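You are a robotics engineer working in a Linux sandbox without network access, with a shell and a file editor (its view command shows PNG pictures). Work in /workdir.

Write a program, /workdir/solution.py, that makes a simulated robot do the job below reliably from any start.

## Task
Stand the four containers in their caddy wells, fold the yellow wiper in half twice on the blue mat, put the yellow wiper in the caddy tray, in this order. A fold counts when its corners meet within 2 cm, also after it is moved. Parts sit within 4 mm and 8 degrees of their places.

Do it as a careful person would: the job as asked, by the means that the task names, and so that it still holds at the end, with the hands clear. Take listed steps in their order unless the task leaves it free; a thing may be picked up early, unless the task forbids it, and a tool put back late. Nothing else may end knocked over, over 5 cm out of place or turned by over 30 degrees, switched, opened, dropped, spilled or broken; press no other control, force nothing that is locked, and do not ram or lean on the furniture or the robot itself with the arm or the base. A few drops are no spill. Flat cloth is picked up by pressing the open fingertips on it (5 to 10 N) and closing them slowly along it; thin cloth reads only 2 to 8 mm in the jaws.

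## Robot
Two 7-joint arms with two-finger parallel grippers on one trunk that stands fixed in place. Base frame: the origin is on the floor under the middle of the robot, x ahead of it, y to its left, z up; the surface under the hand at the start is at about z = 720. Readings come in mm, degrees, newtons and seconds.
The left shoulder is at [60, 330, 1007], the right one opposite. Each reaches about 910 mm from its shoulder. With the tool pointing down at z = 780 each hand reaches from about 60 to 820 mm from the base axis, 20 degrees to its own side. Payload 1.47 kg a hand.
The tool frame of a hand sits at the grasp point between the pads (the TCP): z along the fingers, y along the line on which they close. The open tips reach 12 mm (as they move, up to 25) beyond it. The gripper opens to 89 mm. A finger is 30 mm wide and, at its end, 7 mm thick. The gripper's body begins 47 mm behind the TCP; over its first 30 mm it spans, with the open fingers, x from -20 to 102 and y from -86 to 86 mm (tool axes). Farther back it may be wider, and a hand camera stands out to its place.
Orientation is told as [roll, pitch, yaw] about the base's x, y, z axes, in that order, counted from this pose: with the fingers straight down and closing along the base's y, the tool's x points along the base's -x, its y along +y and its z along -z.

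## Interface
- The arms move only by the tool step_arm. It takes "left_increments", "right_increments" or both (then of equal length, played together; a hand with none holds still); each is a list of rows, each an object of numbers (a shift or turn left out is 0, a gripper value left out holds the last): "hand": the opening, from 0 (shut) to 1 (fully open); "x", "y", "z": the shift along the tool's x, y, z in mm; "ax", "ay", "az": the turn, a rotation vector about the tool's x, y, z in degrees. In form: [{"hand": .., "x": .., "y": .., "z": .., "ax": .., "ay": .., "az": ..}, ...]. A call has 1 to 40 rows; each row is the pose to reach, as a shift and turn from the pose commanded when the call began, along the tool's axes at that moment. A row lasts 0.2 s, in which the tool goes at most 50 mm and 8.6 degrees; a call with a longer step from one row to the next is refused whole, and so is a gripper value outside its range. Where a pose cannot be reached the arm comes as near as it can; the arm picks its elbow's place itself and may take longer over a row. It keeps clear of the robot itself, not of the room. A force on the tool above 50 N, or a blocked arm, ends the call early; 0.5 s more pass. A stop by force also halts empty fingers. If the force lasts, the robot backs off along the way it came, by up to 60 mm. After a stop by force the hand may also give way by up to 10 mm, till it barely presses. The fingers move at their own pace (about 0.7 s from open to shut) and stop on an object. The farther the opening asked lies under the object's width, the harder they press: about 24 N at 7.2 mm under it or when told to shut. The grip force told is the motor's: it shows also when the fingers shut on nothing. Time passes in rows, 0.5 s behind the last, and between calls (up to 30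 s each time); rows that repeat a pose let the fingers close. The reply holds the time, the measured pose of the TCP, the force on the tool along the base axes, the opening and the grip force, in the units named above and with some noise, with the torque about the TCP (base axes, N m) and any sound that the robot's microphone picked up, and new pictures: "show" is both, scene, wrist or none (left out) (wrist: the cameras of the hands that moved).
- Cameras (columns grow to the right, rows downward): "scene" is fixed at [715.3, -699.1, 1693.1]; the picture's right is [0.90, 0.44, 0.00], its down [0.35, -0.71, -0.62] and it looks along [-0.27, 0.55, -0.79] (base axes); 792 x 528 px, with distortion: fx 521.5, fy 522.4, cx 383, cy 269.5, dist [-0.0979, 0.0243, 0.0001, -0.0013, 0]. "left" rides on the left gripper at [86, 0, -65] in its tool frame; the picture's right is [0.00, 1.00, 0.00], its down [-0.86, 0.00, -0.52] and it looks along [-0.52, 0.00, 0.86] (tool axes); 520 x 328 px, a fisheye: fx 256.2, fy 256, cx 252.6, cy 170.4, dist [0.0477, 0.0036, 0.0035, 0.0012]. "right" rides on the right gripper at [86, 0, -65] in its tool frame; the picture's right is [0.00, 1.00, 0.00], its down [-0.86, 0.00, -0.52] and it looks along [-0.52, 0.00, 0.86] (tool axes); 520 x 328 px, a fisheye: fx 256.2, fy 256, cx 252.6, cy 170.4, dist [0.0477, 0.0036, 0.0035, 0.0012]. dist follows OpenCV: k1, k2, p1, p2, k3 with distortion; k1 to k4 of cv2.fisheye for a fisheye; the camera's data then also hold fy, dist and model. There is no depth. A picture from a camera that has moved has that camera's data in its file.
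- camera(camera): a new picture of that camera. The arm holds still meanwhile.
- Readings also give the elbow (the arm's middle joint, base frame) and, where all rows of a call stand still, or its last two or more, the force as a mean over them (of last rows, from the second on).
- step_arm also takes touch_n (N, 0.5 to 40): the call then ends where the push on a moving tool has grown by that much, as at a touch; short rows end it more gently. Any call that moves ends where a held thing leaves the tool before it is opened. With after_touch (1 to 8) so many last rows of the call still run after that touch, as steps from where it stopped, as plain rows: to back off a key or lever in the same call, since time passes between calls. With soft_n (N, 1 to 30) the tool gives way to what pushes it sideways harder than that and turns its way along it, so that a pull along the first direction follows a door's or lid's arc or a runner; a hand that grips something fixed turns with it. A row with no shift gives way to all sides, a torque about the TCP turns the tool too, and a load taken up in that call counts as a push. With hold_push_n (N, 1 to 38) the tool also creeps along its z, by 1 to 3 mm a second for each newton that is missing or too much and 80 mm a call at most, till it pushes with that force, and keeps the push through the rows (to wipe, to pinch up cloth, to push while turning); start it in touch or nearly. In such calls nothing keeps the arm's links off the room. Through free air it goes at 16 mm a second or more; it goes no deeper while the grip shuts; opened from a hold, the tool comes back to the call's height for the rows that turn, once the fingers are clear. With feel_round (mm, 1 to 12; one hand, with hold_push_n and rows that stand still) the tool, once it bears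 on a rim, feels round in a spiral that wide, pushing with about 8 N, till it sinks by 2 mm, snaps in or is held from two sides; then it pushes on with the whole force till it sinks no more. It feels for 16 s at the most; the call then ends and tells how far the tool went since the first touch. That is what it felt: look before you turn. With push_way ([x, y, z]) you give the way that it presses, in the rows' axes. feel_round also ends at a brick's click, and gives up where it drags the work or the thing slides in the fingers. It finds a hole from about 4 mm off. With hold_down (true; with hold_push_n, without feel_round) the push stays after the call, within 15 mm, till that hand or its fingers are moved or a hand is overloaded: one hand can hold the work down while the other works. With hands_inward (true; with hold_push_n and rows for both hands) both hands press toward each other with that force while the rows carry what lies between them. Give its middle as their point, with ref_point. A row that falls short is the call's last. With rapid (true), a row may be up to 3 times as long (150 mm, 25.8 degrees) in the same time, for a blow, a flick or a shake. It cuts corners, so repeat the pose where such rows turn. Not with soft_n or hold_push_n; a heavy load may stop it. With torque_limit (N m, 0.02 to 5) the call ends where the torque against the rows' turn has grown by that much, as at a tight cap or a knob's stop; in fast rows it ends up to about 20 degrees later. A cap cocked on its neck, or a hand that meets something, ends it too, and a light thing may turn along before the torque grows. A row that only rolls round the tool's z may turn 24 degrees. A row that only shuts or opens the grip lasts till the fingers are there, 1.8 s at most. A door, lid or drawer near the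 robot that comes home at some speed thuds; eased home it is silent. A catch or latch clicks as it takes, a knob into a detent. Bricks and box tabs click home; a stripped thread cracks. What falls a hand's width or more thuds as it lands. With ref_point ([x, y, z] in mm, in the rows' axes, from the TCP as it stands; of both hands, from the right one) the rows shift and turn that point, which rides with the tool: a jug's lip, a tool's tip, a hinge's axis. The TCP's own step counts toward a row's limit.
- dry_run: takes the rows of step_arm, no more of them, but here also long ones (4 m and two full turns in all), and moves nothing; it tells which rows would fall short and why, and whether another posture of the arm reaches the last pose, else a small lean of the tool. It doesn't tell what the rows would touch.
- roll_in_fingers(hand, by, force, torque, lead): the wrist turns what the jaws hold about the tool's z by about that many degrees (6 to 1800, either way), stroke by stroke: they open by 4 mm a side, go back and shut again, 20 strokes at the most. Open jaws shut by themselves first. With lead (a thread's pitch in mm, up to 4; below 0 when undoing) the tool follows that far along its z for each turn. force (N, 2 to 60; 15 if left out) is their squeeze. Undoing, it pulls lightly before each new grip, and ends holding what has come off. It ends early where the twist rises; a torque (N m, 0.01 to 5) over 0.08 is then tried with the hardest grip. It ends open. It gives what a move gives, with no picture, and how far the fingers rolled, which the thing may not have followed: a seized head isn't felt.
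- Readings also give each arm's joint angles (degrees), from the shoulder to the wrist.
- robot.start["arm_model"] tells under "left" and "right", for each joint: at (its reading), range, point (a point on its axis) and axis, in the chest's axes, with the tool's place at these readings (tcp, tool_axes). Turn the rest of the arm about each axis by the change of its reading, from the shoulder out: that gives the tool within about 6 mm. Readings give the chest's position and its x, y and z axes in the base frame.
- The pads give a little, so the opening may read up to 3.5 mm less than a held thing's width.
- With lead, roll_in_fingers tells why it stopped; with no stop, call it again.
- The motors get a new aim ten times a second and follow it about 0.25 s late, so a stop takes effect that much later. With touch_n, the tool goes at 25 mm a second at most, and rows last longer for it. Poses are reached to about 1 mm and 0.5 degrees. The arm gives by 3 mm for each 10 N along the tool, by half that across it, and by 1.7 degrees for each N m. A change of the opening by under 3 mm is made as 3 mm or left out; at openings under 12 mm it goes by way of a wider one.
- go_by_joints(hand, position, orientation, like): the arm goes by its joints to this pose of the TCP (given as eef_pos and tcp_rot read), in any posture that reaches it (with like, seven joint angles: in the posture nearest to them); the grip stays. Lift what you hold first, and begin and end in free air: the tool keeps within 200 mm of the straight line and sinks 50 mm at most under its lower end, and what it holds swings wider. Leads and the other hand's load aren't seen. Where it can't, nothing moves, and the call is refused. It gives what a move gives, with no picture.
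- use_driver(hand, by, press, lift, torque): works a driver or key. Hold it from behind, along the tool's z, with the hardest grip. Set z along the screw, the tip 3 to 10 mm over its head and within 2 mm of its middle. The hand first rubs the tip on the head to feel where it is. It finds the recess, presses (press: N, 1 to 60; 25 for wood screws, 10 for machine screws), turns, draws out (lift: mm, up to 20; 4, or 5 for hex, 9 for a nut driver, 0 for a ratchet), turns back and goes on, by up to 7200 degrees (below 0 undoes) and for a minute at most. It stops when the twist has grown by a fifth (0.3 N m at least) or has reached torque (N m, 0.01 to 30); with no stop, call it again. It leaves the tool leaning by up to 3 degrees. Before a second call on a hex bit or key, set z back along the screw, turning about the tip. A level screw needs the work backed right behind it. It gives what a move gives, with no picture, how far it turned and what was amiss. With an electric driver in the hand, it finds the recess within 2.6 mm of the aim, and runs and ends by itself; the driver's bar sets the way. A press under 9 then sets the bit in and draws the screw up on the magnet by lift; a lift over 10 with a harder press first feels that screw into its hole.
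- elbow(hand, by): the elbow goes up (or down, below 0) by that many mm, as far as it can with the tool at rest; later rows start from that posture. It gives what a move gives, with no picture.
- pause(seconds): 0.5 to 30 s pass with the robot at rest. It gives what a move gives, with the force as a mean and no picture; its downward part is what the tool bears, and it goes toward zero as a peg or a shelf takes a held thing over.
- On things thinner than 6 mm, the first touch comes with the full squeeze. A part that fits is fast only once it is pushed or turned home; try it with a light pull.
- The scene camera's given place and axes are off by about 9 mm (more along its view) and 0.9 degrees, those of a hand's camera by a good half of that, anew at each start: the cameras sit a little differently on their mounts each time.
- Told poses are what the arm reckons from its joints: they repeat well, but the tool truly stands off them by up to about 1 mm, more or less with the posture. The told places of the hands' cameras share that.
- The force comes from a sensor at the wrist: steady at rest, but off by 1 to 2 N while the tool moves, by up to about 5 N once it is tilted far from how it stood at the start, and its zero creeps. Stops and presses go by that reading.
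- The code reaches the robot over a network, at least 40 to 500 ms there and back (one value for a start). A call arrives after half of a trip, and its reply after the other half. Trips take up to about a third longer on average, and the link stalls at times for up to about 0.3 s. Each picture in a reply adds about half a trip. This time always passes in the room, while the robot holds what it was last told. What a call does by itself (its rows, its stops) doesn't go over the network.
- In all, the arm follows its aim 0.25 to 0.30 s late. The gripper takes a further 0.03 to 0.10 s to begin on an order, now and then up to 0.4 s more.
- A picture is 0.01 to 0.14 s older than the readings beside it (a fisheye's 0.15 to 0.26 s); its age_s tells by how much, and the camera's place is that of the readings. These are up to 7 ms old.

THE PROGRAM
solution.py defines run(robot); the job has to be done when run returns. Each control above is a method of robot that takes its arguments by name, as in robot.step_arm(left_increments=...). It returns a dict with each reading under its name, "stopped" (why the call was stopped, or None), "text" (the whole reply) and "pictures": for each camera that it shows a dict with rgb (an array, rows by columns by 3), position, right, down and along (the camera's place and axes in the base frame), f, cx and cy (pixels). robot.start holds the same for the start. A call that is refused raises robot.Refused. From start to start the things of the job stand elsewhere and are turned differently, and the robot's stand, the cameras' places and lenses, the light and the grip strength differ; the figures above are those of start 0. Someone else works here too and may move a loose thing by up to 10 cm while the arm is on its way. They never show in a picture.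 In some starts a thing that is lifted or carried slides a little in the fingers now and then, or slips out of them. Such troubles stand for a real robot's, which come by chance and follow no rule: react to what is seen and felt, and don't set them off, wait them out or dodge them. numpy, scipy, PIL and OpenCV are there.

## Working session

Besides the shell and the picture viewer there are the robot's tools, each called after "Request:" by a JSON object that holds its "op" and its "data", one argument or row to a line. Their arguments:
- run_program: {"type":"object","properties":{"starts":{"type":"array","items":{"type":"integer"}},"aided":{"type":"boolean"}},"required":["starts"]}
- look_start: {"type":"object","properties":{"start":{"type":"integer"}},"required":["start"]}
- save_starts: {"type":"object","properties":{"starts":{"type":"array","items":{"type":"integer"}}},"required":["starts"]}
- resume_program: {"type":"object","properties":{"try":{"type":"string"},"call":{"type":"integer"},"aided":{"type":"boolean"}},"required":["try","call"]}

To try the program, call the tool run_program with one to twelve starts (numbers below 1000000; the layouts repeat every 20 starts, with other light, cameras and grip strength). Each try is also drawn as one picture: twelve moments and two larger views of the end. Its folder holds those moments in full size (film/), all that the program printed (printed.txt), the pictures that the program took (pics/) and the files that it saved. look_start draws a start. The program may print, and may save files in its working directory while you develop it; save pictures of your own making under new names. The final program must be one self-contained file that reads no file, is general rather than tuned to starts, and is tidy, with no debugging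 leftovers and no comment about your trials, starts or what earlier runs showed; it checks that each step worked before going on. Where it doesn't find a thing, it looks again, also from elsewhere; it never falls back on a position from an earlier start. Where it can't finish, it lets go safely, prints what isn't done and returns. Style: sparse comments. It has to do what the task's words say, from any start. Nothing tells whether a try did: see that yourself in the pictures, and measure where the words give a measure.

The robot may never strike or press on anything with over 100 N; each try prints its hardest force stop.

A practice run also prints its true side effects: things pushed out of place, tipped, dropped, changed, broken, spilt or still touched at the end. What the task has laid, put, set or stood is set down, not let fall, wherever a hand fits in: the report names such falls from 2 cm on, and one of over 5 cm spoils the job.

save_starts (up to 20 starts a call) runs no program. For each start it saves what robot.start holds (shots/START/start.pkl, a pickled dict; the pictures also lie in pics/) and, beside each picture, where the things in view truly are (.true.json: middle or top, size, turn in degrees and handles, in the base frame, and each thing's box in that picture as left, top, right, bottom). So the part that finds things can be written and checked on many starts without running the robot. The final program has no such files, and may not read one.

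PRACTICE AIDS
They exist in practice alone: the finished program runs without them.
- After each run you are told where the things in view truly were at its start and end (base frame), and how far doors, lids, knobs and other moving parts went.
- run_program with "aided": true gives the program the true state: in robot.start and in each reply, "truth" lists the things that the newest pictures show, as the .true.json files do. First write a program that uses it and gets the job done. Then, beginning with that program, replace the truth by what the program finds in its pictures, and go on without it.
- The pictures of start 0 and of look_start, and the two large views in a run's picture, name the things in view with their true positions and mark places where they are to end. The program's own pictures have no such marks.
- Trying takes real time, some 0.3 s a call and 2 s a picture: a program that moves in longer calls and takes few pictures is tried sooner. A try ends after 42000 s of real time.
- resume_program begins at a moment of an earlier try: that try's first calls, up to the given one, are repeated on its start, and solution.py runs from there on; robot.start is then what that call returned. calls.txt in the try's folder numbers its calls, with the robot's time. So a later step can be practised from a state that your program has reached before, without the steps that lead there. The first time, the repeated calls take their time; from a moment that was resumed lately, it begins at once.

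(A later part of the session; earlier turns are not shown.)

```bash
cd /workdir; sed -n 1,330p src/p4_cloth.py
```

```text
# ---------------------------------------------------------------- the wiper

PINCH_OPENING, WIDE_OPENING = 44.0, 80.0
HANG_HEIGHT, BUNDLE_RADIUS, DIAGONAL = 312.0, 56.0, 335.0
# Near a corner's tip the fingers gather all the layers that lie there, farther in only the top one.
TIP_DEPTH, TOP_LAYER_DEPTH = 18.0, 44.0
SPREAD_ROUNDS, FOLD_TRIES = 24, 14
# What the jaws read on a ridge of one layer and of two.
ONE_LAYER, TWO_LAYERS = (1.7, 4.2), (3.3, 8.6)

# The fingertips of both hands, on a line that runs from the right to the left one. `left` and `right` are the yaws
# counted from that line, so that 0 and 180 have the cameras face each other; `lean` tips the fingers across the line
# and `splay` toward each other.
Pair = namedtuple("Pair", "x y line gap height left right lean splay", defaults=(0.0, 0.0))

# A place to take the wiper: `out` points away from the cloth, `belief` is how likely it is one of its own corners.
Hold = namedtuple("Hold", "tip out depth belief")


def pair_poses(pair):
    poses = {}
    for hand in HANDS:
        out = SIDE[hand] * heading(pair.line)
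        upright = over_mat(pair[:2] + pair.gap / 2 * out, pair.height, pair.line + getattr(pair, hand))
        poses[hand] = tilted(upright, pair.lean * heading(pair.line - 90) - pair.splay * out)
    return poses


def pair_of(left, right):
    middle, across = (fingertips(left) + fingertips(right)) / 2, (fingertips(left) - fingertips(right))[:2]
    line = wrap(bearing(across) - 90) + 90
    return Pair(*middle[:2], line, norm(across), middle[2] - MAT_Z, left.yaw - line, right.yaw - line)


def shifted(pair, ahead, **changes):
    """The pair, moved across its line."""
    x, y = np.array(pair[:2]) + ahead * heading(pair.line - 90)
    return pair._replace(x=x, y=y, **changes)


def splay_for(gap):
    return 0.3 * max(236 - gap, 0)


def hands_apart(poses):
    """Whether two upright hands, each taken as four discs, keep clear of each other and of the other arm."""
    for hand, other in itertools.permutations(HANDS):
        arm = np.linspace(SHOULDER[other][:2], poses[other][:2], 20)
        if norm(arm - poses[hand][:2]).min() < 0.6 * (arm_span(other, poses[other]) - 350):
            return False
    centres, radii = np.array([(0, 0), (-68, 0), (0, 62), (0, -62)]), np.array([60, 44, 30, 30])
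    left, right = (pose[:2] + turned(centres, pose.yaw) for pose in poses.values())
    return (norm(left[:, None] - right) > radii[:, None] + radii).all()


class Wiper:
    """Looks at the wiper and handles it with one hand or both."""

    def __init__(self, bench):
        self.bench, self.arms = bench, bench.arms
        self.spot = bench.heap.mean(0) if len(bench.heap) else np.array([bench.middle, 0.0])
        self.near_edge = bench.middle - MAT_DEPTH / 2
        bench.heap = np.zeros((0, 2))

    @property
    def lane(self):
        """The y at which the open wiper lies clear of the caddy."""
        return max(0.0, self.bench.obstacles()[:, 1].max() + 224)

    def look(self, hands=HANDS):
        """The wiper's outline, from over its middle."""
        elsewhere = [np.array([self.bench.middle - 30, y]) for y in (-250, 300, 30)]
        for attempt in range(7):
            options = [(h, view_pose(self.spot, 400 + 10 * attempt, yaw)) for h in hands for yaw in (180, 150, 210)]
            hand, pose = max(options, key=lambda o: min(reach_margin(*o), 40) - 0.1 * abs(o[1].yaw - 180) - SIDE[o[0]])
            self.make_room([OTHER[hand]], self.spot[1])
            view = self.bench.look_from({hand: within_reach(hand, pose)})[hand]
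            try:
                outline = Outline(view, self.spot, self.near_edge, self.bench.ground(self.spot) + 2)
            except Trouble:
                if not elsewhere:
                    raise
                self.spot = elsewhere.pop()
                continue
            shift, self.spot = norm(outline.middle - self.spot), outline.middle
            show(outline)  #D
            if shift < 90 and (outline.shown(outline.points, 3).all() or attempt > 2):
                return outline
        raise Trouble("the wiper cannot be seen whole")

    def make_room(self, hands, y):
        """Take these hands well to their own sides of y."""
        aside = {h: self.arms.pose(h)._replace(x=400, y=y + 350 * SIDE[h], z=980, pitch=0, roll=0) for h in hands
                 if SIDE[h] * (self.arms.pose(h).y - y) < 330}
        self.arms.rise(aside, TRAVEL_Z)
        if aside:
            self.arms.move({h: p._replace(yaw=azimuth(h, p) + 180 + np.clip(wrist_turn(h, p), -110, 110))
                            for h, p in aside.items()}, speed=240)

    def held(self, hand):
        return 0.7 < self.arms.width(hand) < 16

    def can_touch(self, hand, pose, opening=PINCH_OPENING):
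        bench = self.bench
        return (reachable(hand, pose, 8, 150) and pose.x > self.near_edge + 8
                and bench.clearance([pose], opening, bench.obstacles())[0] > 4)

    def can_take(self, pair):
        return all(self.can_touch(h, pose) for h, pose in pair_poses(pair).items())

    def reach_down(self, poses, opening, travel=TRAVEL_Z):
        """Bring the fingertips to poses just over the wiper, from above."""
        arms = self.arms
        over = {h: p._replace(z=travel) for h, p in poses.items()}
        if len(poses) == 2:
            pair = pair_of(*over.values())
            over = pair_poses(pair._replace(gap=max(pair.gap, 250)))
        arms.rise(poses, travel)
        arms.raise_elbows()
        arms.go({h: within_reach(h, p) for h, p in over.items()}, opening=opening, speed=240)
        arms.raise_elbows()
        arms.go({h: p._replace(z=p.z + 45) for h, p in poses.items()})
        arms.go(poses, speed=90)

    def press(self, hands, push):
        """Close the fingers slowly, pressing them down with this force."""
        arms, options = self.arms, {"hold_push_n": push} if push else {}
        for _ in range(3):
            start = max(arms.width(h) for h in hands)
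            ramp = np.r_[[start] * 4, np.arange(start - 7, 13, -7), 0]
            if not arms.send({h: [{"hand": min(float(w) / JAW_SPAN, 1.0)} for w in ramp] for h in hands}, **options):
                break
        if min(arms.read(h, "gripper_force") for h in hands) < 12:
            arms.grip(hands, 0)
        note("  press", {h: (arms.width(h), float(arms.pose(h).z)) for h in hands})  #D

    def pinch(self, poses, opening=PINCH_OPENING, push=8):
        self.reach_down(poses, opening)
        self.press(poses, push)
        if not all(self.held(h) for h in poses):
            raise Trouble("the fingers gathered no cloth")

    def reads(self, hands, widths):
        return all(widths[0] < self.arms.width(h) < widths[1] for h in hands)

    def unpinch(self, hands, opening=PINCH_OPENING):
        """Open the fingers while pressing them down, which draws the ridge flat again."""
        ramp = np.r_[np.arange(14, opening, 7), opening + 5, opening + 5] / JAW_SPAN
        self.arms.send({h: [{"hand": min(float(w), 1.0)} for w in ramp] for h in hands}, hold_push_n=7)
        for z in (765, 790):
            self.arms.rise(hands, z)

    def draw(self, hand, poses, speed=80.0):
        """Move one hand through these poses, holding the wiper."""
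        for pose in poses:
            self.arms.go({hand: within_reach(hand, pose)}, speed=speed)
            if not self.held(hand):
                raise Trouble("the wiper slipped out")

    def pair(self):
        return pair_of(*(self.arms.pose(h) for h in HANDS))

    def sweep(self, pairs, speed=110.0, hands=HANDS):
        """Move the hands through these places, holding the wiper."""
        tracks = {h: [] for h in hands}
        for a, b in zip(np.array(pairs), np.array(pairs[1:])):
            way = Pair(*(b - a))
            turn = max(abs(way.line + way.left), abs(way.line + way.right), abs(way.line)) + norm(way[-2:])
            steps = int(np.ceil(max(norm([way.x, way.y, way.gap, way.height]) / (0.2 * speed), turn / 6, 1)))
            for share in np.linspace(0, 1, steps + 1)[1:]:
                for hand in hands:
                    tracks[hand].append(within_reach(hand, pair_poses(Pair(*(a + (b - a) * share)))[hand]))
        self.spot = np.array(pairs[-1][:2])
        if self.arms.play(tracks) or not all(self.held(h) for h in hands):
            raise Trouble("the wiper slipped out")
        if any(norm(self.arms.read(h, "eef_pos") - tracks[h][-1][:3]) > 14 for h in hands):
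            raise Trouble("the hands fell short")

    def over_the_edge(self, hang, low):
        """The way down in front of the bench and back over its edge, which wipes out hems and pleats."""
        back = hang._replace(x=self.near_edge - 45, line=90, lean=-22)
        return [back, back._replace(height=low), shifted(back, 150, height=min(low, 70))]

    def release(self, hands, opening=22.0):
        self.arms.grip(hands, opening)
        self.arms.rise(hands, TRAVEL_Z)

    def let_go(self):
        """Draw whatever is still held down onto the mat and open the hands."""
        arms = self.arms
        holding = [h for h in HANDS if self.held(h) and arms.pose(h).z > 790]
        free = [h for h in HANDS if h not in holding]
        if free:
            self.release(free, PINCH_OPENING)
        if holding:
            poses = {h: arms.pose(h) for h in holding}
            middle = np.mean([fingertips(p) for p in poses.values()], 0)
            shift = np.array([min(self.bench.middle, 560), self.lane + 60]) - middle[:2]
            shift = shift * min(1, (middle[2] - MAT_Z) / max(norm(shift), 1))
            self.make_room(free, middle[1] + shift[1] / 2)
            arms.move({h: within_reach(h, Pose(*(p[:2] + shift), 765, *p[3:])) for h, p in poses.items()}, speed=110)
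            self.spot = middle[:2] + shift / 2
            self.release(holding, PINCH_OPENING)
        arms.park(HANDS)


class Spreading:
    """Lays the wiper out hand over hand.

    Hung from one corner and any other place and then drawn onto the mat, it trails a neighbouring corner.
    The hand at the first corner keeps its hold while the other one takes that second corner.
    """

    def __init__(self, wiper):
        self.wiper, self.arms, self.bench = wiper, wiper.arms, wiper.bench
        self.chance = np.random.default_rng(0)
        self.holding = {}
        self.passes = self.span = 0
        self.crumpled = True

    @staticmethod
    def holds(outline, depth):
        """The tips of the outline, and places along it that are no corner."""
        points = outline.points
        found = [Hold(c.tip, bearing(-c.legs.sum(0)), depth if c.quality > 0.5 else tip_depth(),
                      c.quality + 0.4 * (c.tip[0] < points[:, 0].min() + 25)) for c in outline.corners()]
        normals = bearing((np.roll(points, -20, 0) - np.roll(points, 20, 0)).T) - 90
        return found + [Hold(p, out, 24, 0.0) for p, out in zip(points[::30], normals[::30])
                        if outline.at(outline.depth, [p - 24 * heading(out)])[0] > 17]

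    def grips(self, hand, hold):
        """The poses in which this hand can take a hold, with its camera over the cloth."""
        spot = hold.tip - hold.depth * heading(hold.out)
        poses = (wound(hand, over_mat(spot, 8, hold.out + turn)) for turn in (0, 20, -20, 40, -40))
        return (pose for pose in poses if self.wiper.can_touch(hand, pose) and self.has_room(hand, pose))

    def has_room(self, hand, pose):
        if not self.holding:
            return True
        held = self.arms.pose(OTHER[hand])
        span = np.subtract(pose[:2], held[:2])
        return norm(span) > 145 and SIDE[hand] * span[1] > 0 and hands_apart({hand: pose, OTHER[hand]: held})

    def first_holds(self, outline, known):
        """Hands and holds: those known to be good, then the sides of a crumpled wiper or the tips of any other."""
        def worth(hold):
            return (-np.sign(hold.belief) if self.crumpled else min(hold.belief, 0.9)) + 0.1 * self.chance.normal()

        holds = sorted(self.holds(outline, TOP_LAYER_DEPTH), key=worth, reverse=True)
        return [(hand, hold) for hold in known + holds for hand in HANDS]

    def next_holds(self, outline, anchor):
        """The free hand and its holds, first the one that is most likely the corner next to the held one."""
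        held = self.arms.pose(anchor)[:2]

        def worth(hold):
            distance = norm(hold.tip - held)
            return hold.belief - max(distance - 340, 0) / 80 - max(250 - distance, 0) / 300 + 0.04 * self.chance.normal()

        holds = sorted(self.holds(outline, TOP_LAYER_DEPTH if self.span > DIAGONAL else tip_depth()), key=worth, reverse=True)
        tip = holds[0].tip
        if self.holding[anchor] > 0.1 and holds[0].belief > 0.85 and norm(tip - held) > CLOTH + 10:
            # Hung by two opposite corners, the wiper would bring the other two onto each other.
            around = np.roll(outline.points, -norm(outline.points - tip).argmin(), 0)
            holds[:0] = [Hold(around[k], bearing(around[k + 15] - around[k - 15]) - 90, 22, 0.0) for k in (80, -80)]
        note("  far", norm(tip - held), self.holding, self.span)  #D
        return [(OTHER[anchor], hold) for hold in holds]

    def take(self, options):
        """Take the first hold within reach. Farther from the edge, the fingers get only the top one of several layers."""
        wiper = self.wiper
        hand, hold = next(((h, hold) for h, hold in options if any(self.grips(h, hold))), (None, None))
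        if hand is None:
            raise Trouble("the wiper cannot be taken where it lies")
        note("  HOLD", hand, hold.tip, hold.out, float(hold.belief), "depth", hold.depth, "true", nearest_true(hold.tip))  #D
        if not self.holding:
            self.arms.park([OTHER[hand]])
        pose = next(self.grips(hand, hold))
        wiper.reach_down({hand: pose}, PINCH_OPENING, 840 if self.holding else TRAVEL_Z)
        wiper.press([hand], 7)
        self.crumpled = False
        for depth in (hold.depth + 5, hold.depth + 28) if hold.belief or not wiper.held(hand) else ():
            deeper = Pose(*(hold.tip - depth * heading(hold.out)), *pose[2:])
            if wiper.reads([hand], ONE_LAYER) or not (wiper.can_touch(hand, deeper) and self.has_room(hand, deeper)):
                break
            wiper.unpinch([hand])
            self.arms.go({hand: deeper._replace(z=785)}, opening=PINCH_OPENING)
            self.arms.go({hand: deeper}, speed=90)
            wiper.press([hand], 7)
        if not wiper.held(hand):
            raise Trouble("the fingers gathered no cloth")
        belief = (hold.belief + 0.1) * (1 if wiper.reads([hand], ONE_LAYER) else 0.4)
        self.holding = {hand: belief, **{h: 0.3 * earlier for h, earlier in self.holding.items()}}

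    def stretch(self, pair):
        """Draw the hands apart till the cloth between them is taut."""
        def pull():
            return (self.arms.read("right", "force") - self.arms.read("left", "force"))[:2] @ heading(pair.line) / 2
        slack = pull()
        while pull() - slack < 0.9 and pair.gap < 385:
            wider = pair._replace(gap=pair.gap + (6 if 245 < pair.gap < 285 else 10))
            self.wiper.sweep([pair, wider], 60)
            pair = wider
        note("  stretch", pair.gap, pull(), slack)  #D
        return pair._replace(gap=pair.gap - 7)

    def hang(self):
        """Lift the wiper so that it hangs free, and taut where both hands hold it."""
        wiper = self.wiper
        hang = Pair(wiper.near_edge / 2 + 280, wiper.lane + 80, 90, 260, HANG_HEIGHT, 0, 180)
        newest = next(iter(self.holding))
        if len(self.holding) == 1:
            self.arms.park([OTHER[newest]])
            wiper.draw(newest, [self.arms.pose(newest)._replace(z=MAT_Z + 400), pair_poses(hang)[newest]], 150)
            return hang
        take = wiper.pair()
        gap, inward = take.gap - 15, getattr(hang, newest)
        high = take._replace(x=np.clip(take.x, 400, 560), height=190, gap=gap, splay=splay_for(gap))
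        hang = hang._replace(gap=gap, splay=high.splay, **{newest: np.clip(getattr(take, newest), inward - 40, inward + 40)})
        wiper.sweep([take, take._replace(height=50, splay=high.splay), high, hang], 130)
        return self.stretch(hang)

    def lay(self, hang, anchor):
        """Draw the hanging wiper over the bench's edge onto the mat."""
        wiper = self.wiper
        right = wiper.lane + (55 if anchor == "right" else max(140 - hang.gap, -85))
        start = hang._replace(y=right + hang.gap / 2, splay=splay_for(hang.gap))
        end = start._replace(x=min(wiper.near_edge + 325, 725 - np.clip(hang.gap - 280, 0, 70)), height=20)
```

```bash
cd /workdir; sed -n 331,640p src/p4_cloth.py
```

```text
        if "right" not in self.holding:
            start, end = start._replace(y=start.y - 270), end._replace(y=end.y - 40)
        self.arms.raise_elbows(self.holding)
        wiper.sweep([hang, *wiper.over_the_edge(start, 120), end], hands=self.holding)
        wiper.spot = np.array(shifted(end, -135)[:2])
        return end

    def put_down(self, hand, end):
        """Let go of a hold, brushing it outward so that it comes to lie flat."""
        self.arms.grip([hand], 11 + self.arms.width(hand))
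        clear = pair_poses(shifted(end, 24, gap=end.gap + 48, height=12))[hand]
        self.arms.move({hand: within_reach(hand, clear)}, speed=40)
        self.wiper.release([hand], 34)
        del self.holding[hand]

    def draw_aside(self, anchor):
        """Swing the trailing end toward the free hand, and leave the cloth slack."""
        side, tip = SIDE[anchor], fingertips(self.arms.pose(anchor))[:2]
        way = np.clip(self.wiper.lane + 350 - tip[1], 40, 170)
        out, slack = (over_mat(tip + [x, side * y], 20, 180 - 125 * side) for x, y in ((-15, way), (-27, way - 17)))
        self.wiper.draw(anchor, [out, tilted(slack, (0, -22 * (anchor == "left")))])

    def look_beside(self, anchor):
        wiper, hand = self.wiper, OTHER[anchor]
        spot = np.array([max(wiper.near_edge + 160, 420), self.arms.pose(anchor).y - 240 * SIDE[anchor]])
        self.arms.raise_elbows()
        view = self.bench.look_from({hand: within_reach(hand, view_pose(spot, 400, 180))})[hand]
        outline = Outline(view, spot, wiper.near_edge)
        show(outline)  #D
        return outline

    @staticmethod
    def crossing(outline, length):
        """The pair at both sides of the wiper, this far from its near edge; None unless that edge lies whole."""
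        tips = sorted((c.tip for c in outline.corners() if c.quality > 0.4), key=lambda tip: tip[0])[:2]
        if len(tips) < 2 or abs(norm(tips[0] - tips[1]) - CLOTH + 3) > 10:
            return None
        ends = []
        for tip, way in zip(sorted(tips, key=lambda tip: -tip[1]), (-1, 1)):
            side = np.roll(outline.points, -norm(outline.points - tip).argmin(), 0)[::way]
            ends.append(side[np.argmax(norm(side - tip) > length - 1)])
        left, right = ends
        return Pair(*(left + right) / 2, bearing(left - right), norm(left - right) - 28, 8, 180, 180)

    def midline(self, outline):
        """The pair at both ends of the middle line, if the wiper lies flat to well beyond it."""
        take, beyond = (self.crossing(outline, length) for length in (CLOTH / 2, 205))
        if take: note("  midline?", self.crossing(outline, 1).gap + 28, take.gap + 28, beyond.gap + 28, np.array(take))  #D
        flat = take and all(CLOTH - short < pair.gap + 28 < CLOTH + 4 for pair, short in ((take, 18), (beyond, 23)))
        return take if flat and self.wiper.can_take(take) else None

    def hemline(self, outline):
        take = self.crossing(outline, CLOTH / 8)
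        return take if take and take.gap > 235 and self.wiper.can_take(take) else None

    def turn_over(self, take):
        """Lift the wiper along its near edge, so that it hangs without pleats, and lay it out from there."""
        wiper = self.wiper
        wiper.pinch(pair_poses(take))
        self.holding = dict.fromkeys(HANDS, 1.0)
        hang = take._replace(x=take.x + 40, line=90, gap=CLOTH - 30, height=275)
        wiper.sweep([wiper.pair(), take._replace(gap=hang.gap, height=50), hang])
        peek("turn hang")  #D
        self.lay(hang, "left")
        self.holding = {}
        wiper.release(HANDS, 34)

    def hand_over(self):
        """Lay the wiper out from the new hold, and keep only the better hold unless a whole edge has come to lie."""
        hang, anchor = self.hang(), max(self.holding, key=self.holding.get)
        peek("hang")  #D
        end, self.span = self.lay(hang, anchor), hang.gap
        if len(self.holding) == 2:
            self.put_down(OTHER[anchor], end)
            if 195 < end.gap < 300 and self.hemline(self.look_beside(anchor)):
                self.put_down(anchor, end)
        if self.holding:
            self.draw_aside(anchor)

    def round(self, known):
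        """Take a new hold and lay the wiper out again, unless it is ready to be folded."""
        if self.holding:
            self.passes += 1
            if self.passes > 6:
                raise Trouble("a pleat does not come out")
            anchor, = self.holding
            outline = self.look_beside(anchor)
            note("  BULK", outline.depth.max())  #D
            if outline.depth.max() > BUNDLE_RADIUS:
                self.take(self.next_holds(outline, anchor))
            elif self.passes > 1 and self.wiper.reads([anchor], ONE_LAYER):
                # What is rolled up between two hands unrolls when it hangs from one.
                self.passes = 0
            else:
                raise Trouble("the wiper lies in a bundle")
        else:
            outline, self.passes = self.wiper.look(), 0
            if take := self.midline(outline):
                return take
            if take := self.hemline(outline):
                return self.turn_over(take)
            self.take(self.first_holds(outline, known))
        return self.hand_over()

    def run(self, known):
        """Spread the wiper, beginning with a known hold if there is one; gives the pair that takes it for the first fold."""
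        self.holding = {}
        for count in range(SPREAD_ROUNDS):
            note("ROUND", count, "t", self.arms.state["t"], self.holding); time_up(self.arms.state["t"] + (0 if count else 150))  #D
            try:
                if take := self.round([] if count else known):
                    return take
            except Trouble as trouble:
                note("TROUBLE", str(trouble), self.arms.state["t"]); dump(self.arms)  #D
                print(f"Taking the wiper anew, since {trouble}.")
                self.holding = {}
                self.wiper.let_go()
        raise Trouble("the wiper does not lie flat")


class Folding:
    """Folds the wiper in half by lifting it at both ends of the fold line and laying the halves down together."""

    def __init__(self, wiper):
        self.wiper, self.arms = wiper, wiper.arms

    def gather(self, take, opening, push, widths):
        """Pinch the fold line, and again if a ridge has jammed in the fingers or lacks a layer."""
        wiper = self.wiper
        wiper.pinch(pair_poses(take), opening, push)
        for change in (-4, 2):
            if not wiper.reads(HANDS, widths):
                wiper.unpinch(HANDS, opening)
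                wiper.pinch(pair_poses(take), opening + change, push)

    def first(self, take):
        """Leaves a strip that points away from the robot, with the fold on its right."""
        wiper = self.wiper
        self.gather(take, PINCH_OPENING, 8, (1.7, 3.8))
        hang = take._replace(height=158, gap=CLOTH - 30)
        wiper.sweep([wiper.pair(), hang], 80)
        peek("fold hang")  #D
        radius, pivot = 228, max(wiper.lane - 20, wiper.near_edge - 320)
        high, low, _ = wiper.over_the_edge(hang._replace(y=pivot + radius), 55)
        arc = [Pair(*((low.x, pivot) + radius * heading(line)), line, *low[3:]) for line in np.linspace(90, 12, 14)]
        end = shifted(arc[-1], 50, height=12, lean=-25)
        wiper.sweep([hang, high, low], 120)
        wiper.sweep([*arc, end], 90)
        wiper.release(HANDS)
        wiper.spot = np.array(shifted(end, -62)[:2])

    def strip_middle(self):
        """The pair at both ends of the line across the strip's middle."""
        outline = self.wiper.look()
        middle, turn, size = outline.rectangle()
        flaw = np.abs((np.abs(turned(outline.points - middle, -turn)) - size / 2).max(1)).max()
        spans("strip flaw %.1f" % flaw, turn, None, False)  #D
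        if np.any(np.abs(size - [CLOTH, CLOTH / 2 - 2]) > 8) or flaw > 8:
            raise Trouble("the first fold is uneven")
        return Pair(*(middle - 2 * heading(turn + 90)), turn + 90, 114, 3, 180, 0, splay=1)

    def second(self):
        """Leaves a packet with the new fold on its far side. A wide pinch takes both layers alike."""
        wiper, take = self.wiper, self.strip_middle()
        self.gather(take, WIDE_OPENING, variant(), TWO_LAYERS)
        wiper.bench.look("left"); spans("pinched v%d" % _D["n"], take.line - 90, take[:2], False)  #D
        hang = take._replace(height=150, splay=4)
        high, low, _ = wiper.over_the_edge(hang._replace(y=wiper.lane + 40), 55)
        laid = [shifted(low, ahead, height=13, lean=-30) for ahead in (130, 260)]
        wiper.sweep([take, hang, high, low, shifted(low, 70), *laid], 80)
        wiper.release(HANDS)
        wiper.spot = np.array(shifted(laid[-1], -50)[:2])


class Packet:
    """The twice folded wiper. Its diagonal runs from the closed corner to the tip, where the four loose ones lie."""

    def __init__(self, wiper):
        self.wiper, self.arms, self.bench = wiper, wiper.arms, wiper.bench
        self.diagonal = 135.0
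        self.outline = self.tip = self.stagger = None

    def is_square(self):
        self.outline = outline = self.wiper.look()
        _, turn, size = outline.rectangle()
        self.diagonal += wrap(turn + 45 - self.diagonal, 90)
        self.tip = outline.tips(self.diagonal).mean(0)
        inside = self.tip - 30 * heading(self.diagonal)
        width = sum(np.median(outline.extent(inside, self.diagonal + way, [-6, 0, 6])) for way in (-45, 135))
        self.stagger = max(width - CLOTH / 2 + 4, 0)
        note("  PACKET size", size, "stagger", self.stagger, "heel", norm(np.subtract(*outline.tips(self.diagonal + 90))), "diagonal", self.diagonal, "true", stack3(self))  #D
        return np.all(np.abs(size - CLOTH / 2) < 14)

    def at_tip(self, depth, height):
        return over_mat(self.tip - depth * heading(self.diagonal), height, self.diagonal)

    def measure(self, hand):
        """How far the corners are fanned out, seen from above, and how far one stands up, seen from low down."""
        bench, out, ground = self.bench, heading(self.diagonal), self.bench.ground(self.tip) + 1
        self.wiper.make_room([OTHER[hand]], self.tip[1])
        poses = view_pose(self.tip - 22 * out, 175, self.diagonal), view_pose(self.tip - 165 * out, 80, self.diagonal, -25)
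        above, low = (bench.look_from({hand: within_reach(hand, pose)}, rise=False)[hand] for pose in poses)
        self.arms.rise([hand], 800)
        top, side = (Outline(v, self.tip, self.wiper.near_edge, ground, palest) for v, palest in ((above, 0.2), (low, 0.14)))
        tips = top.tips(self.diagonal)
        self.tip = tips.mean(0)
        seen = side.extent(low.origin[:2], self.diagonal, np.arange(-24, 25, 2)).max(initial=1)
        curl = (1 - ((tips - low.origin[:2]) @ out).max() / seen) * (low.origin[2] - ground)
        note("  MEASURE v%d fan" % _D["n"], norm(tips[0] - tips[1]), "curl", curl, "true", stack3(self))  #D
        return max(norm(tips[0] - tips[1]), self.stagger) if top.is_plain(self.tip, self.diagonal) else np.inf, abs(curl)

    def smooth(self):
        """Stroke corners that stand up down toward the tip."""
        for depth, height, speed in ((36, 50, 200), (36, 11, 90), (8, 8, 40)):
            self.arms.go({"left": self.at_tip(depth, height)._replace(yaw=self.diagonal + 90)}, speed=speed, opening=0)
        self.arms.send({"left": [{"z": 0.0}] * 8}, hold_push_n=1.8)
        self.arms.rise(["left"], 800)

    def tidy(self):
        """Bring the four corners together; tells whether they meet."""
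        fan, curl = self.measure("left")
        for limit in (9, 12):
            if curl > limit and fan < 16:
                self.smooth()
                fan, curl = self.measure("left")
        return np.hypot(fan, curl) < 20

    def store(self):
        """Draw the wiper by its closed corner low over the rim into the tray; tells whether it lies there folded."""
        wiper, bench = self.wiper, self.bench
        spot = self.outline.tips(self.diagonal + 180).mean(0) + 13 * heading(self.diagonal)
        wiper.make_room(["left"], spot[1])
        bench.look_at_caddy()
        wiper.pinch({"right": over_mat(spot, 6, self.diagonal)}, 70, 4)
        wiper.draw("right", [over_mat(spot, 30, self.diagonal)], 50)
        for goal in bench.caddy[:2] + turned([(-45, 190), (-40, -20), (-10, -58), (36, -72)], bench.caddy[2]):
            way, track = bearing(spot - goal), []
            spots = np.linspace(spot, goal, int(norm(goal - spot) / 14) + 2)
            for spot in spots[1:]:
                self.diagonal += np.degrees(norm(spots[1] - spots[0]) / 125) * np.sin(np.radians(way - self.diagonal))
                track.append(within_reach("right", tilted(over_mat(spot, 36, self.diagonal), (12, 0)), 180))
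            wiper.spot = spot + 85 * heading(self.diagonal)
            if self.arms.play({"right": track}) or not wiper.held("right"):
                raise Trouble("the wiper slipped out")
        wiper.draw("right", [track[-1]._replace(z=track[-1].z - 24)], 40)
        wiper.release(["right"], 40)
        return self.is_square() and bench.in_tray(self.outline.points, -4).all() and np.hypot(*self.measure("right")) < 17


def fold_and_store(bench):
    """Tells whether the wiper lies folded in the tray; a fold that has not come out is shaken open and made again."""
    wiper = Wiper(bench)
    spreading, folding, loose = Spreading(wiper), Folding(wiper), []
    for _ in range(FOLD_TRIES):
        try:
            take = spreading.run(loose)
            note("FLAT", wiper.arms.state["t"])  #D
            folding.first(take)
            folding.second()
            packet = Packet(wiper)
            if packet.is_square() and packet.tidy() and packet.is_square() and packet.store() and go_on():
                return True
            note("REDO", wiper.arms.state["t"])  #D
            loose = [Hold(packet.tip, packet.diagonal, TOP_LAYER_DEPTH, 1.0)]
        except Trouble as trouble:
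            note("TROUBLE", str(trouble), wiper.arms.state["t"]); dump(wiper.arms)  #D
            print(f"Trying again, since {trouble}.")
            loose = []
            wiper.let_go()
    return False


# ---------------------------------------------------------------- the job

def do_job(bench, to_do):
    """Work off the steps in their order, striking each from the list once it is seen to be done."""
    for shift in (0, 70, -40, 130):
        try:
            bench.survey(shift)
            break
        except Trouble as trouble:
            print(f"Looking again, since {trouble}.")
    else:
        raise Trouble("the mat and the caddy were not found")
    containers = Containers(bench)
    containers.run()
    save_bench(bench); note("CLOTH", len(bench.seated), bench.arms.state["t"], bench.middle, bench.caddy)  #D
    for container in bench.seated:
        del to_do[container]
    if len(bench.seated) == len(CONTAINERS) and fold_and_store(bench):
        del to_do["wiper"]
        containers.confirm()
        to_do.update({c: f"the {c.name} has left its well" for c in CONTAINERS if c not in bench.seated})


def run(robot):
    bench = Bench(robot)
    to_do = {c: f"the {c.name} does not stand in its well" for c in CONTAINERS}
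    to_do["wiper"] = "the wiper does not lie folded in the tray"
    try:
        do_job(bench, to_do)
    except (Trouble, robot.Refused) as trouble:
        print(f"Giving up, since {trouble}.")
        Containers(bench).empty_hands()
    bench.arms.park(HANDS)
    note("RESULT", not to_do, bench.arms.state["t"])  #D
    print("Not done: " + "; ".join(to_do.values()) + "." if to_do else "Done.")
```

```bash
cd /workdir; cat dev/t24.py; cat dev/L.py; cat dev/sum.py; cat dev/mock.py; nproc; free -g
```

```text
exec(open('/workdir/dev/L.py').read())
S=pickle.load(open('/workdir/dev/tips.pkl','rb'))
def setback(o,tip,direction):
    res=[]
    for side in (-45,45):
        along,inward=-heading(direction+side),-heading(direction-side)
        depths,slopes,steps=np.arange(7,40.),np.linspace(-.25,.25,11),np.arange(8,50,2.)
        lines=tip+steps[:,None]*along+(depths[:,None,None]+slopes[:,None]*steps)[...,None]*inward
        a,b,c=(o.at(o.shade,lines+k*inward) for k in(-3.5,0,3.5))
        ok=o.at(o.depth,lines)>5
        dark=np.median((np.minimum(a,c)-b)*ok,-1).max(1)
        res.append((depths[dark.argmax()],round(float(dark.max()),3)))
    return res
for s in S:
    if max(s['fan'],s['curl'])>21: continue
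    v,_=V(s['run'],s['n']); o=Outline(v,s['tip'],0,s['z'])
    L=turned(s['C'][:,:2]-s['tip'],-s['diag']-135)
    print(s['run'],s['n'],'T' if s['tray'] else 'm','true %.0f fan %.0f curl %.0f stag %.0f'%(s['true'],s['fan'],s['curl'],s['stag']),np.array(setback(o,s['tip'],s['diag'])).tolist(),L[:,::-1].T.round().astype(int).tolist())
import pickle,sys,time,glob,os
for f in sorted(glob.glob('/workdir/src/p*.py')): exec(open(f).read())
np.set_printoptions(precision=2,suppress=True,linewidth=170)
def note(*a): pass
_G={}
def gain_of(f):
    d,h=os.path.dirname(f),f[:-4].split('_')[-1]
    if (d,h) not in _G:
        p=pickle.load(open(sorted(glob.glob(d+'/v*_%s.pkl'%h))[0],'rb'))[0]
        _G[d,h]=white_balance(View(p,np.zeros(6),1.0))
    return _G[d,h]
def VF(f):
    p,m,t=pickle.load(open(f,'rb'))
    return View(p,m,gain_of(f)),{x['name']:x for x in (t or [])}
def V(run,n):
    return VF(glob.glob('/workdir/runs/%s/v%03d_*.pkl'%(run if 'start' in run else run+'_*',n))[0])
import sys,glob,re
for d in sorted(glob.glob('/workdir/runs/%s_start*'%sys.argv[1]),key=lambda d:int(d.split('start')[-1])):
    s=d.split('start')[-1]
    if len(sys.argv)>2 and s not in sys.argv[2:]: continue
    L=open(d+'/log.txt').read().split('\n'); out='== %s:'%s; cloth=False
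    for l in L:
        w=l.split()
        if not w: continue
        if w[0]=='CLOTH': cloth=True; out+=' seated %s t%s near%d\n'%(w[1],w[2][:-3],float(w[3])-205)
        elif w[0]=='TROUBLE': out+=' !(%s)'%' '.join(w[1:])[:60].split('[')[0]
        elif w[0] in('CRASH','RESULT','REDO','PASSED'): out+=' '+l[:200]+('\n' if w[0]=='REDO' else '')
        elif w[0]=='SHORT': out+=' <%s>'%l[8:110]
        elif not cloth: continue
        elif w[0]=='ROUND': out+=' |'
        elif w[0]=='HOLD': m=re.search(r'(\S+) (?:span|depth) .* true (.*)',l); t=re.findall(r'\d+',m[2]); out+=' %s q%s c%s'%(w[1][0]+'D'*('depth 44' in l),m[1][:3],'%s:%s'%tuple(t[:2]) if t else '')
        elif w[0]=='press': out+=' w'+','.join(re.findall(r'\(([\d.-]+),',l))
        elif w[0]=='BULK': out+=' b'+w[1][:-3]
        elif w[0]=='stretch': out+=' g'+w[1][:-3]
        elif w[0]=='midline?': out+=' m'+'/'.join('%d'%float(x) for x in re.findall(r'[\d.]+',l)[:3])
        elif w[0]=='FLAT': out+=' FLAT t%s\n'%w[1][:-3]
        elif w[0] in('LOCAL','VARIANT'): out+=' '+' '.join(w[1:])
        elif w[0]=='PACKET': out+='\n  P'+l.split('size')[1].replace(' ','',0).replace(', ',',').replace('diagonal','d')
        elif w[0]=='MEASURE': out+='\n  M '+' '.join(w[1:]).replace(', ',',')
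    print(out)
import sys,os,pickle,glob
os.makedirs('/tmp/mock_start0',exist_ok=True); os.chdir('/tmp/mock_start0')
exec(open('/workdir/solution.py').read())
PIC=pickle.load(open('/workdir/runs/115_start5/v047_right.pkl','rb'))[0]
FOLDS_WANTED=1
def note(*a): print(*[("%.2f" % x if isinstance(x, (float, np.floating)) else x) for x in a])
class Mock:
    class Refused(Exception): pass
    def __init__(s):
        s.p={'left':np.array([380,550,1020.]),'right':np.array([380,-480,1020.])}; s.R={h:tool_axes(180) for h in HANDS}
        s.w={h:89. for h in HANDS}; s.t=0; s.j={h:0. for h in HANDS}; s.poly=None; s.start=s.reply()
    def pose(s,h):
        r,p,y=Rotation.from_matrix(s.R[h]*[-1,1,-1]).as_euler('xyz',degrees=True); return Pose(*s.p[h],y,p,r)
    def reply(s):
        d=dict(t=s.t,stopped=None,text='')
        for h in HANDS:
            q=s.pose(h); gap=norm(s.p['left']-s.p['right'])
            d.update({h+'_eef_pos':s.p[h].copy(),h+'_tcp_rot':[q.roll,q.pitch,q.yaw],h+'_grip_width':s.w[h],h+'_gripper_force':20,h+'_force':[0,-SIDE[h]*2*(gap>268),0],h+'_joint angles':[0]*6+[SIDE[h]*s.j[h]],h+'_elbow':SHOULDER[h]})
        return d
    def step_arm(s,**k):
        base={h:(s.p[h].copy(),s.R[h].copy()) for h in HANDS}; warn=set()
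        n=max(len(k.get(h+'_increments',[])) for h in HANDS)
        for i in range(n):
            for h in HANDS:
                if h+'_increments' not in k: continue
                r=k[h+'_increments'][i]; p,R=base[h]
                s.p[h]=p+R@[r.get(a,0) for a in 'xyz']; s.R[h]=R@Rotation.from_rotvec([r.get('a'+a,0) for a in 'xyz'],degrees=True).as_matrix()
                if 'hand' in r: s.w[h]=max(r['hand']*89,np.random.choice([3.5,3.5,9]))
                q=s.pose(h); s.j[h]+=wrap(wrist_turn(h,q)-s.j[h])
                if not 168<arm_span(h,q)<649: warn.add((h,'span',int(arm_span(h,q))//10*10))
                if abs(s.j[h])>160: warn.add((h,'wrist',int(s.j[h])//10*10))
                if q.x<178 and abs(q.y)<120 and q.z<1100 : warn.add((h,'body',int(q.x)//20*20))
                g=B.clearance([q],44,B.obstacles())[0]
                if g<6: warn.add((h,'gap',int(g)))
            L,Rr=s.pose('left'),s.pose('right')
            pts=np.concatenate([np.array(list(itertools.product(np.linspace(lo[0],hi[0],5),np.linspace(-hi[1],hi[1],5),np.linspace(lo[2],hi[2],5)))) for lo,hi in hand_boxes(10)])@s.R['left'].T+s.p['left']
            m=B.middle; B.middle=2000; g=B.clearance([Rr],10,pts)[0]; B.middle=m
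            if g<8: warn.add(('hands',int(g)))
        if warn: print('     WARN',sorted(warn,key=str),[np.round(s.pose(h)).astype(int).tolist() for h in HANDS],[f.name for f in __import__('traceback').extract_stack()[-7:-3]])
        s.t+=0.2*n+0.7
        return s.reply()
    def go_by_joints(s,hand,position,orientation,like):
        s.p[hand]=np.array(position); s.R[hand]=tool_axes(180); return s.reply()
    def camera(s,camera):
        R=s.R[camera]; pic=dict(PIC,position=s.p[camera]+R@CAMERA_MOUNT,right=R@[0,1,0],down=R@unit(np.array([-.86,0,-.52])),along=R@unit(np.array([-.52,0,.86])))
        v=View(pic,np.zeros(6),1.0); poly=np.array(s.poly(),float)
        pts=np.concatenate([np.linspace(a,b,30) for a,b in zip(poly,np.roll(poly,-1,0))])
        im=np.zeros((328,520,3),np.uint8); im[:]=(85,125,170)
        cv2.fillPoly(im,[(v.project(lift(pts,722))*16).astype(np.int32)],(200,170,40),cv2.LINE_AA,4)
        return dict(pictures={camera:dict(pic,rgb=im)})
def box(c,a,hx,hy): return np.array(c)+turned([(-hx,-hy),(hx,-hy),(hx,hy),(-hx,hy)],a)
for mx,my in eval(sys.argv[1]):
    print('=====',mx,my)
    M=Mock(); B=Bench(M); B.middle=mx; B.caddy=np.array([mx-60,my-310,0.]); B.seated=set(CONTAINERS); B.heap=np.array([[mx-30.,my]]); B.ends=np.array([my-600.,my+600.]); B.check_caddy=lambda v: True
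    st=dict(n=0,poly=box((mx-30,my),30,80,90))
    M.poly=lambda: st['poly']
    def wrapf(cls,name,after):
        f=cls.__dict__.get('_o'+name) or getattr(cls,name); setattr(cls,'_o'+name,f)
        def g(self,*a):
            r=f(self,*a); after(self,r,*a); return r
        setattr(cls,name,g)
    def a1(self,r,anchor):
        tip=fingertips(self.arms.pose(anchor))[:2]; s=SIDE[anchor]; c=tip+285*heading(180+50*s)
        st['poly']=[tip,c,c+200*heading(180+140*s)]
    def a2(self,end,*a):
        st['n']+=1
        k=st['n']-int(sys.argv[2])
        st['poly']=box((end.x-115,end.y),3,128,146) if k>0 else np.array([(-245,-147),(10,-120),(10,120),(-245,147)])+end[:2] if k==0 else box((end.x-100,end.y),20,80,120)
    wrapf(Spreading,'draw_aside',a1); wrapf(Spreading,'lay',a2)
    wrapf(Folding,'first',lambda self,r,*a: st.update(poly=box(self.wiper.spot,12,147,72)))
    wrapf(Folding,'second',lambda self,r,*a: st.update(poly=box(self.wiper.spot,0,73,73)))
    f=Wiper.__dict__.get('_od') or Wiper.draw; Wiper._od=f
    def dr(self,hand,poses,speed=80.):
        f(self,hand,poses,speed)
        if speed==40: st.update(poly=box(B.caddy[:2],-20,73,73))
    Wiper.draw=dr
    print(fold_and_store(B), M.t)
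2
               total        used        free      shared  buff/cache   available
Mem:               3           0           3           0           0           3
Swap:              0           0           0
```

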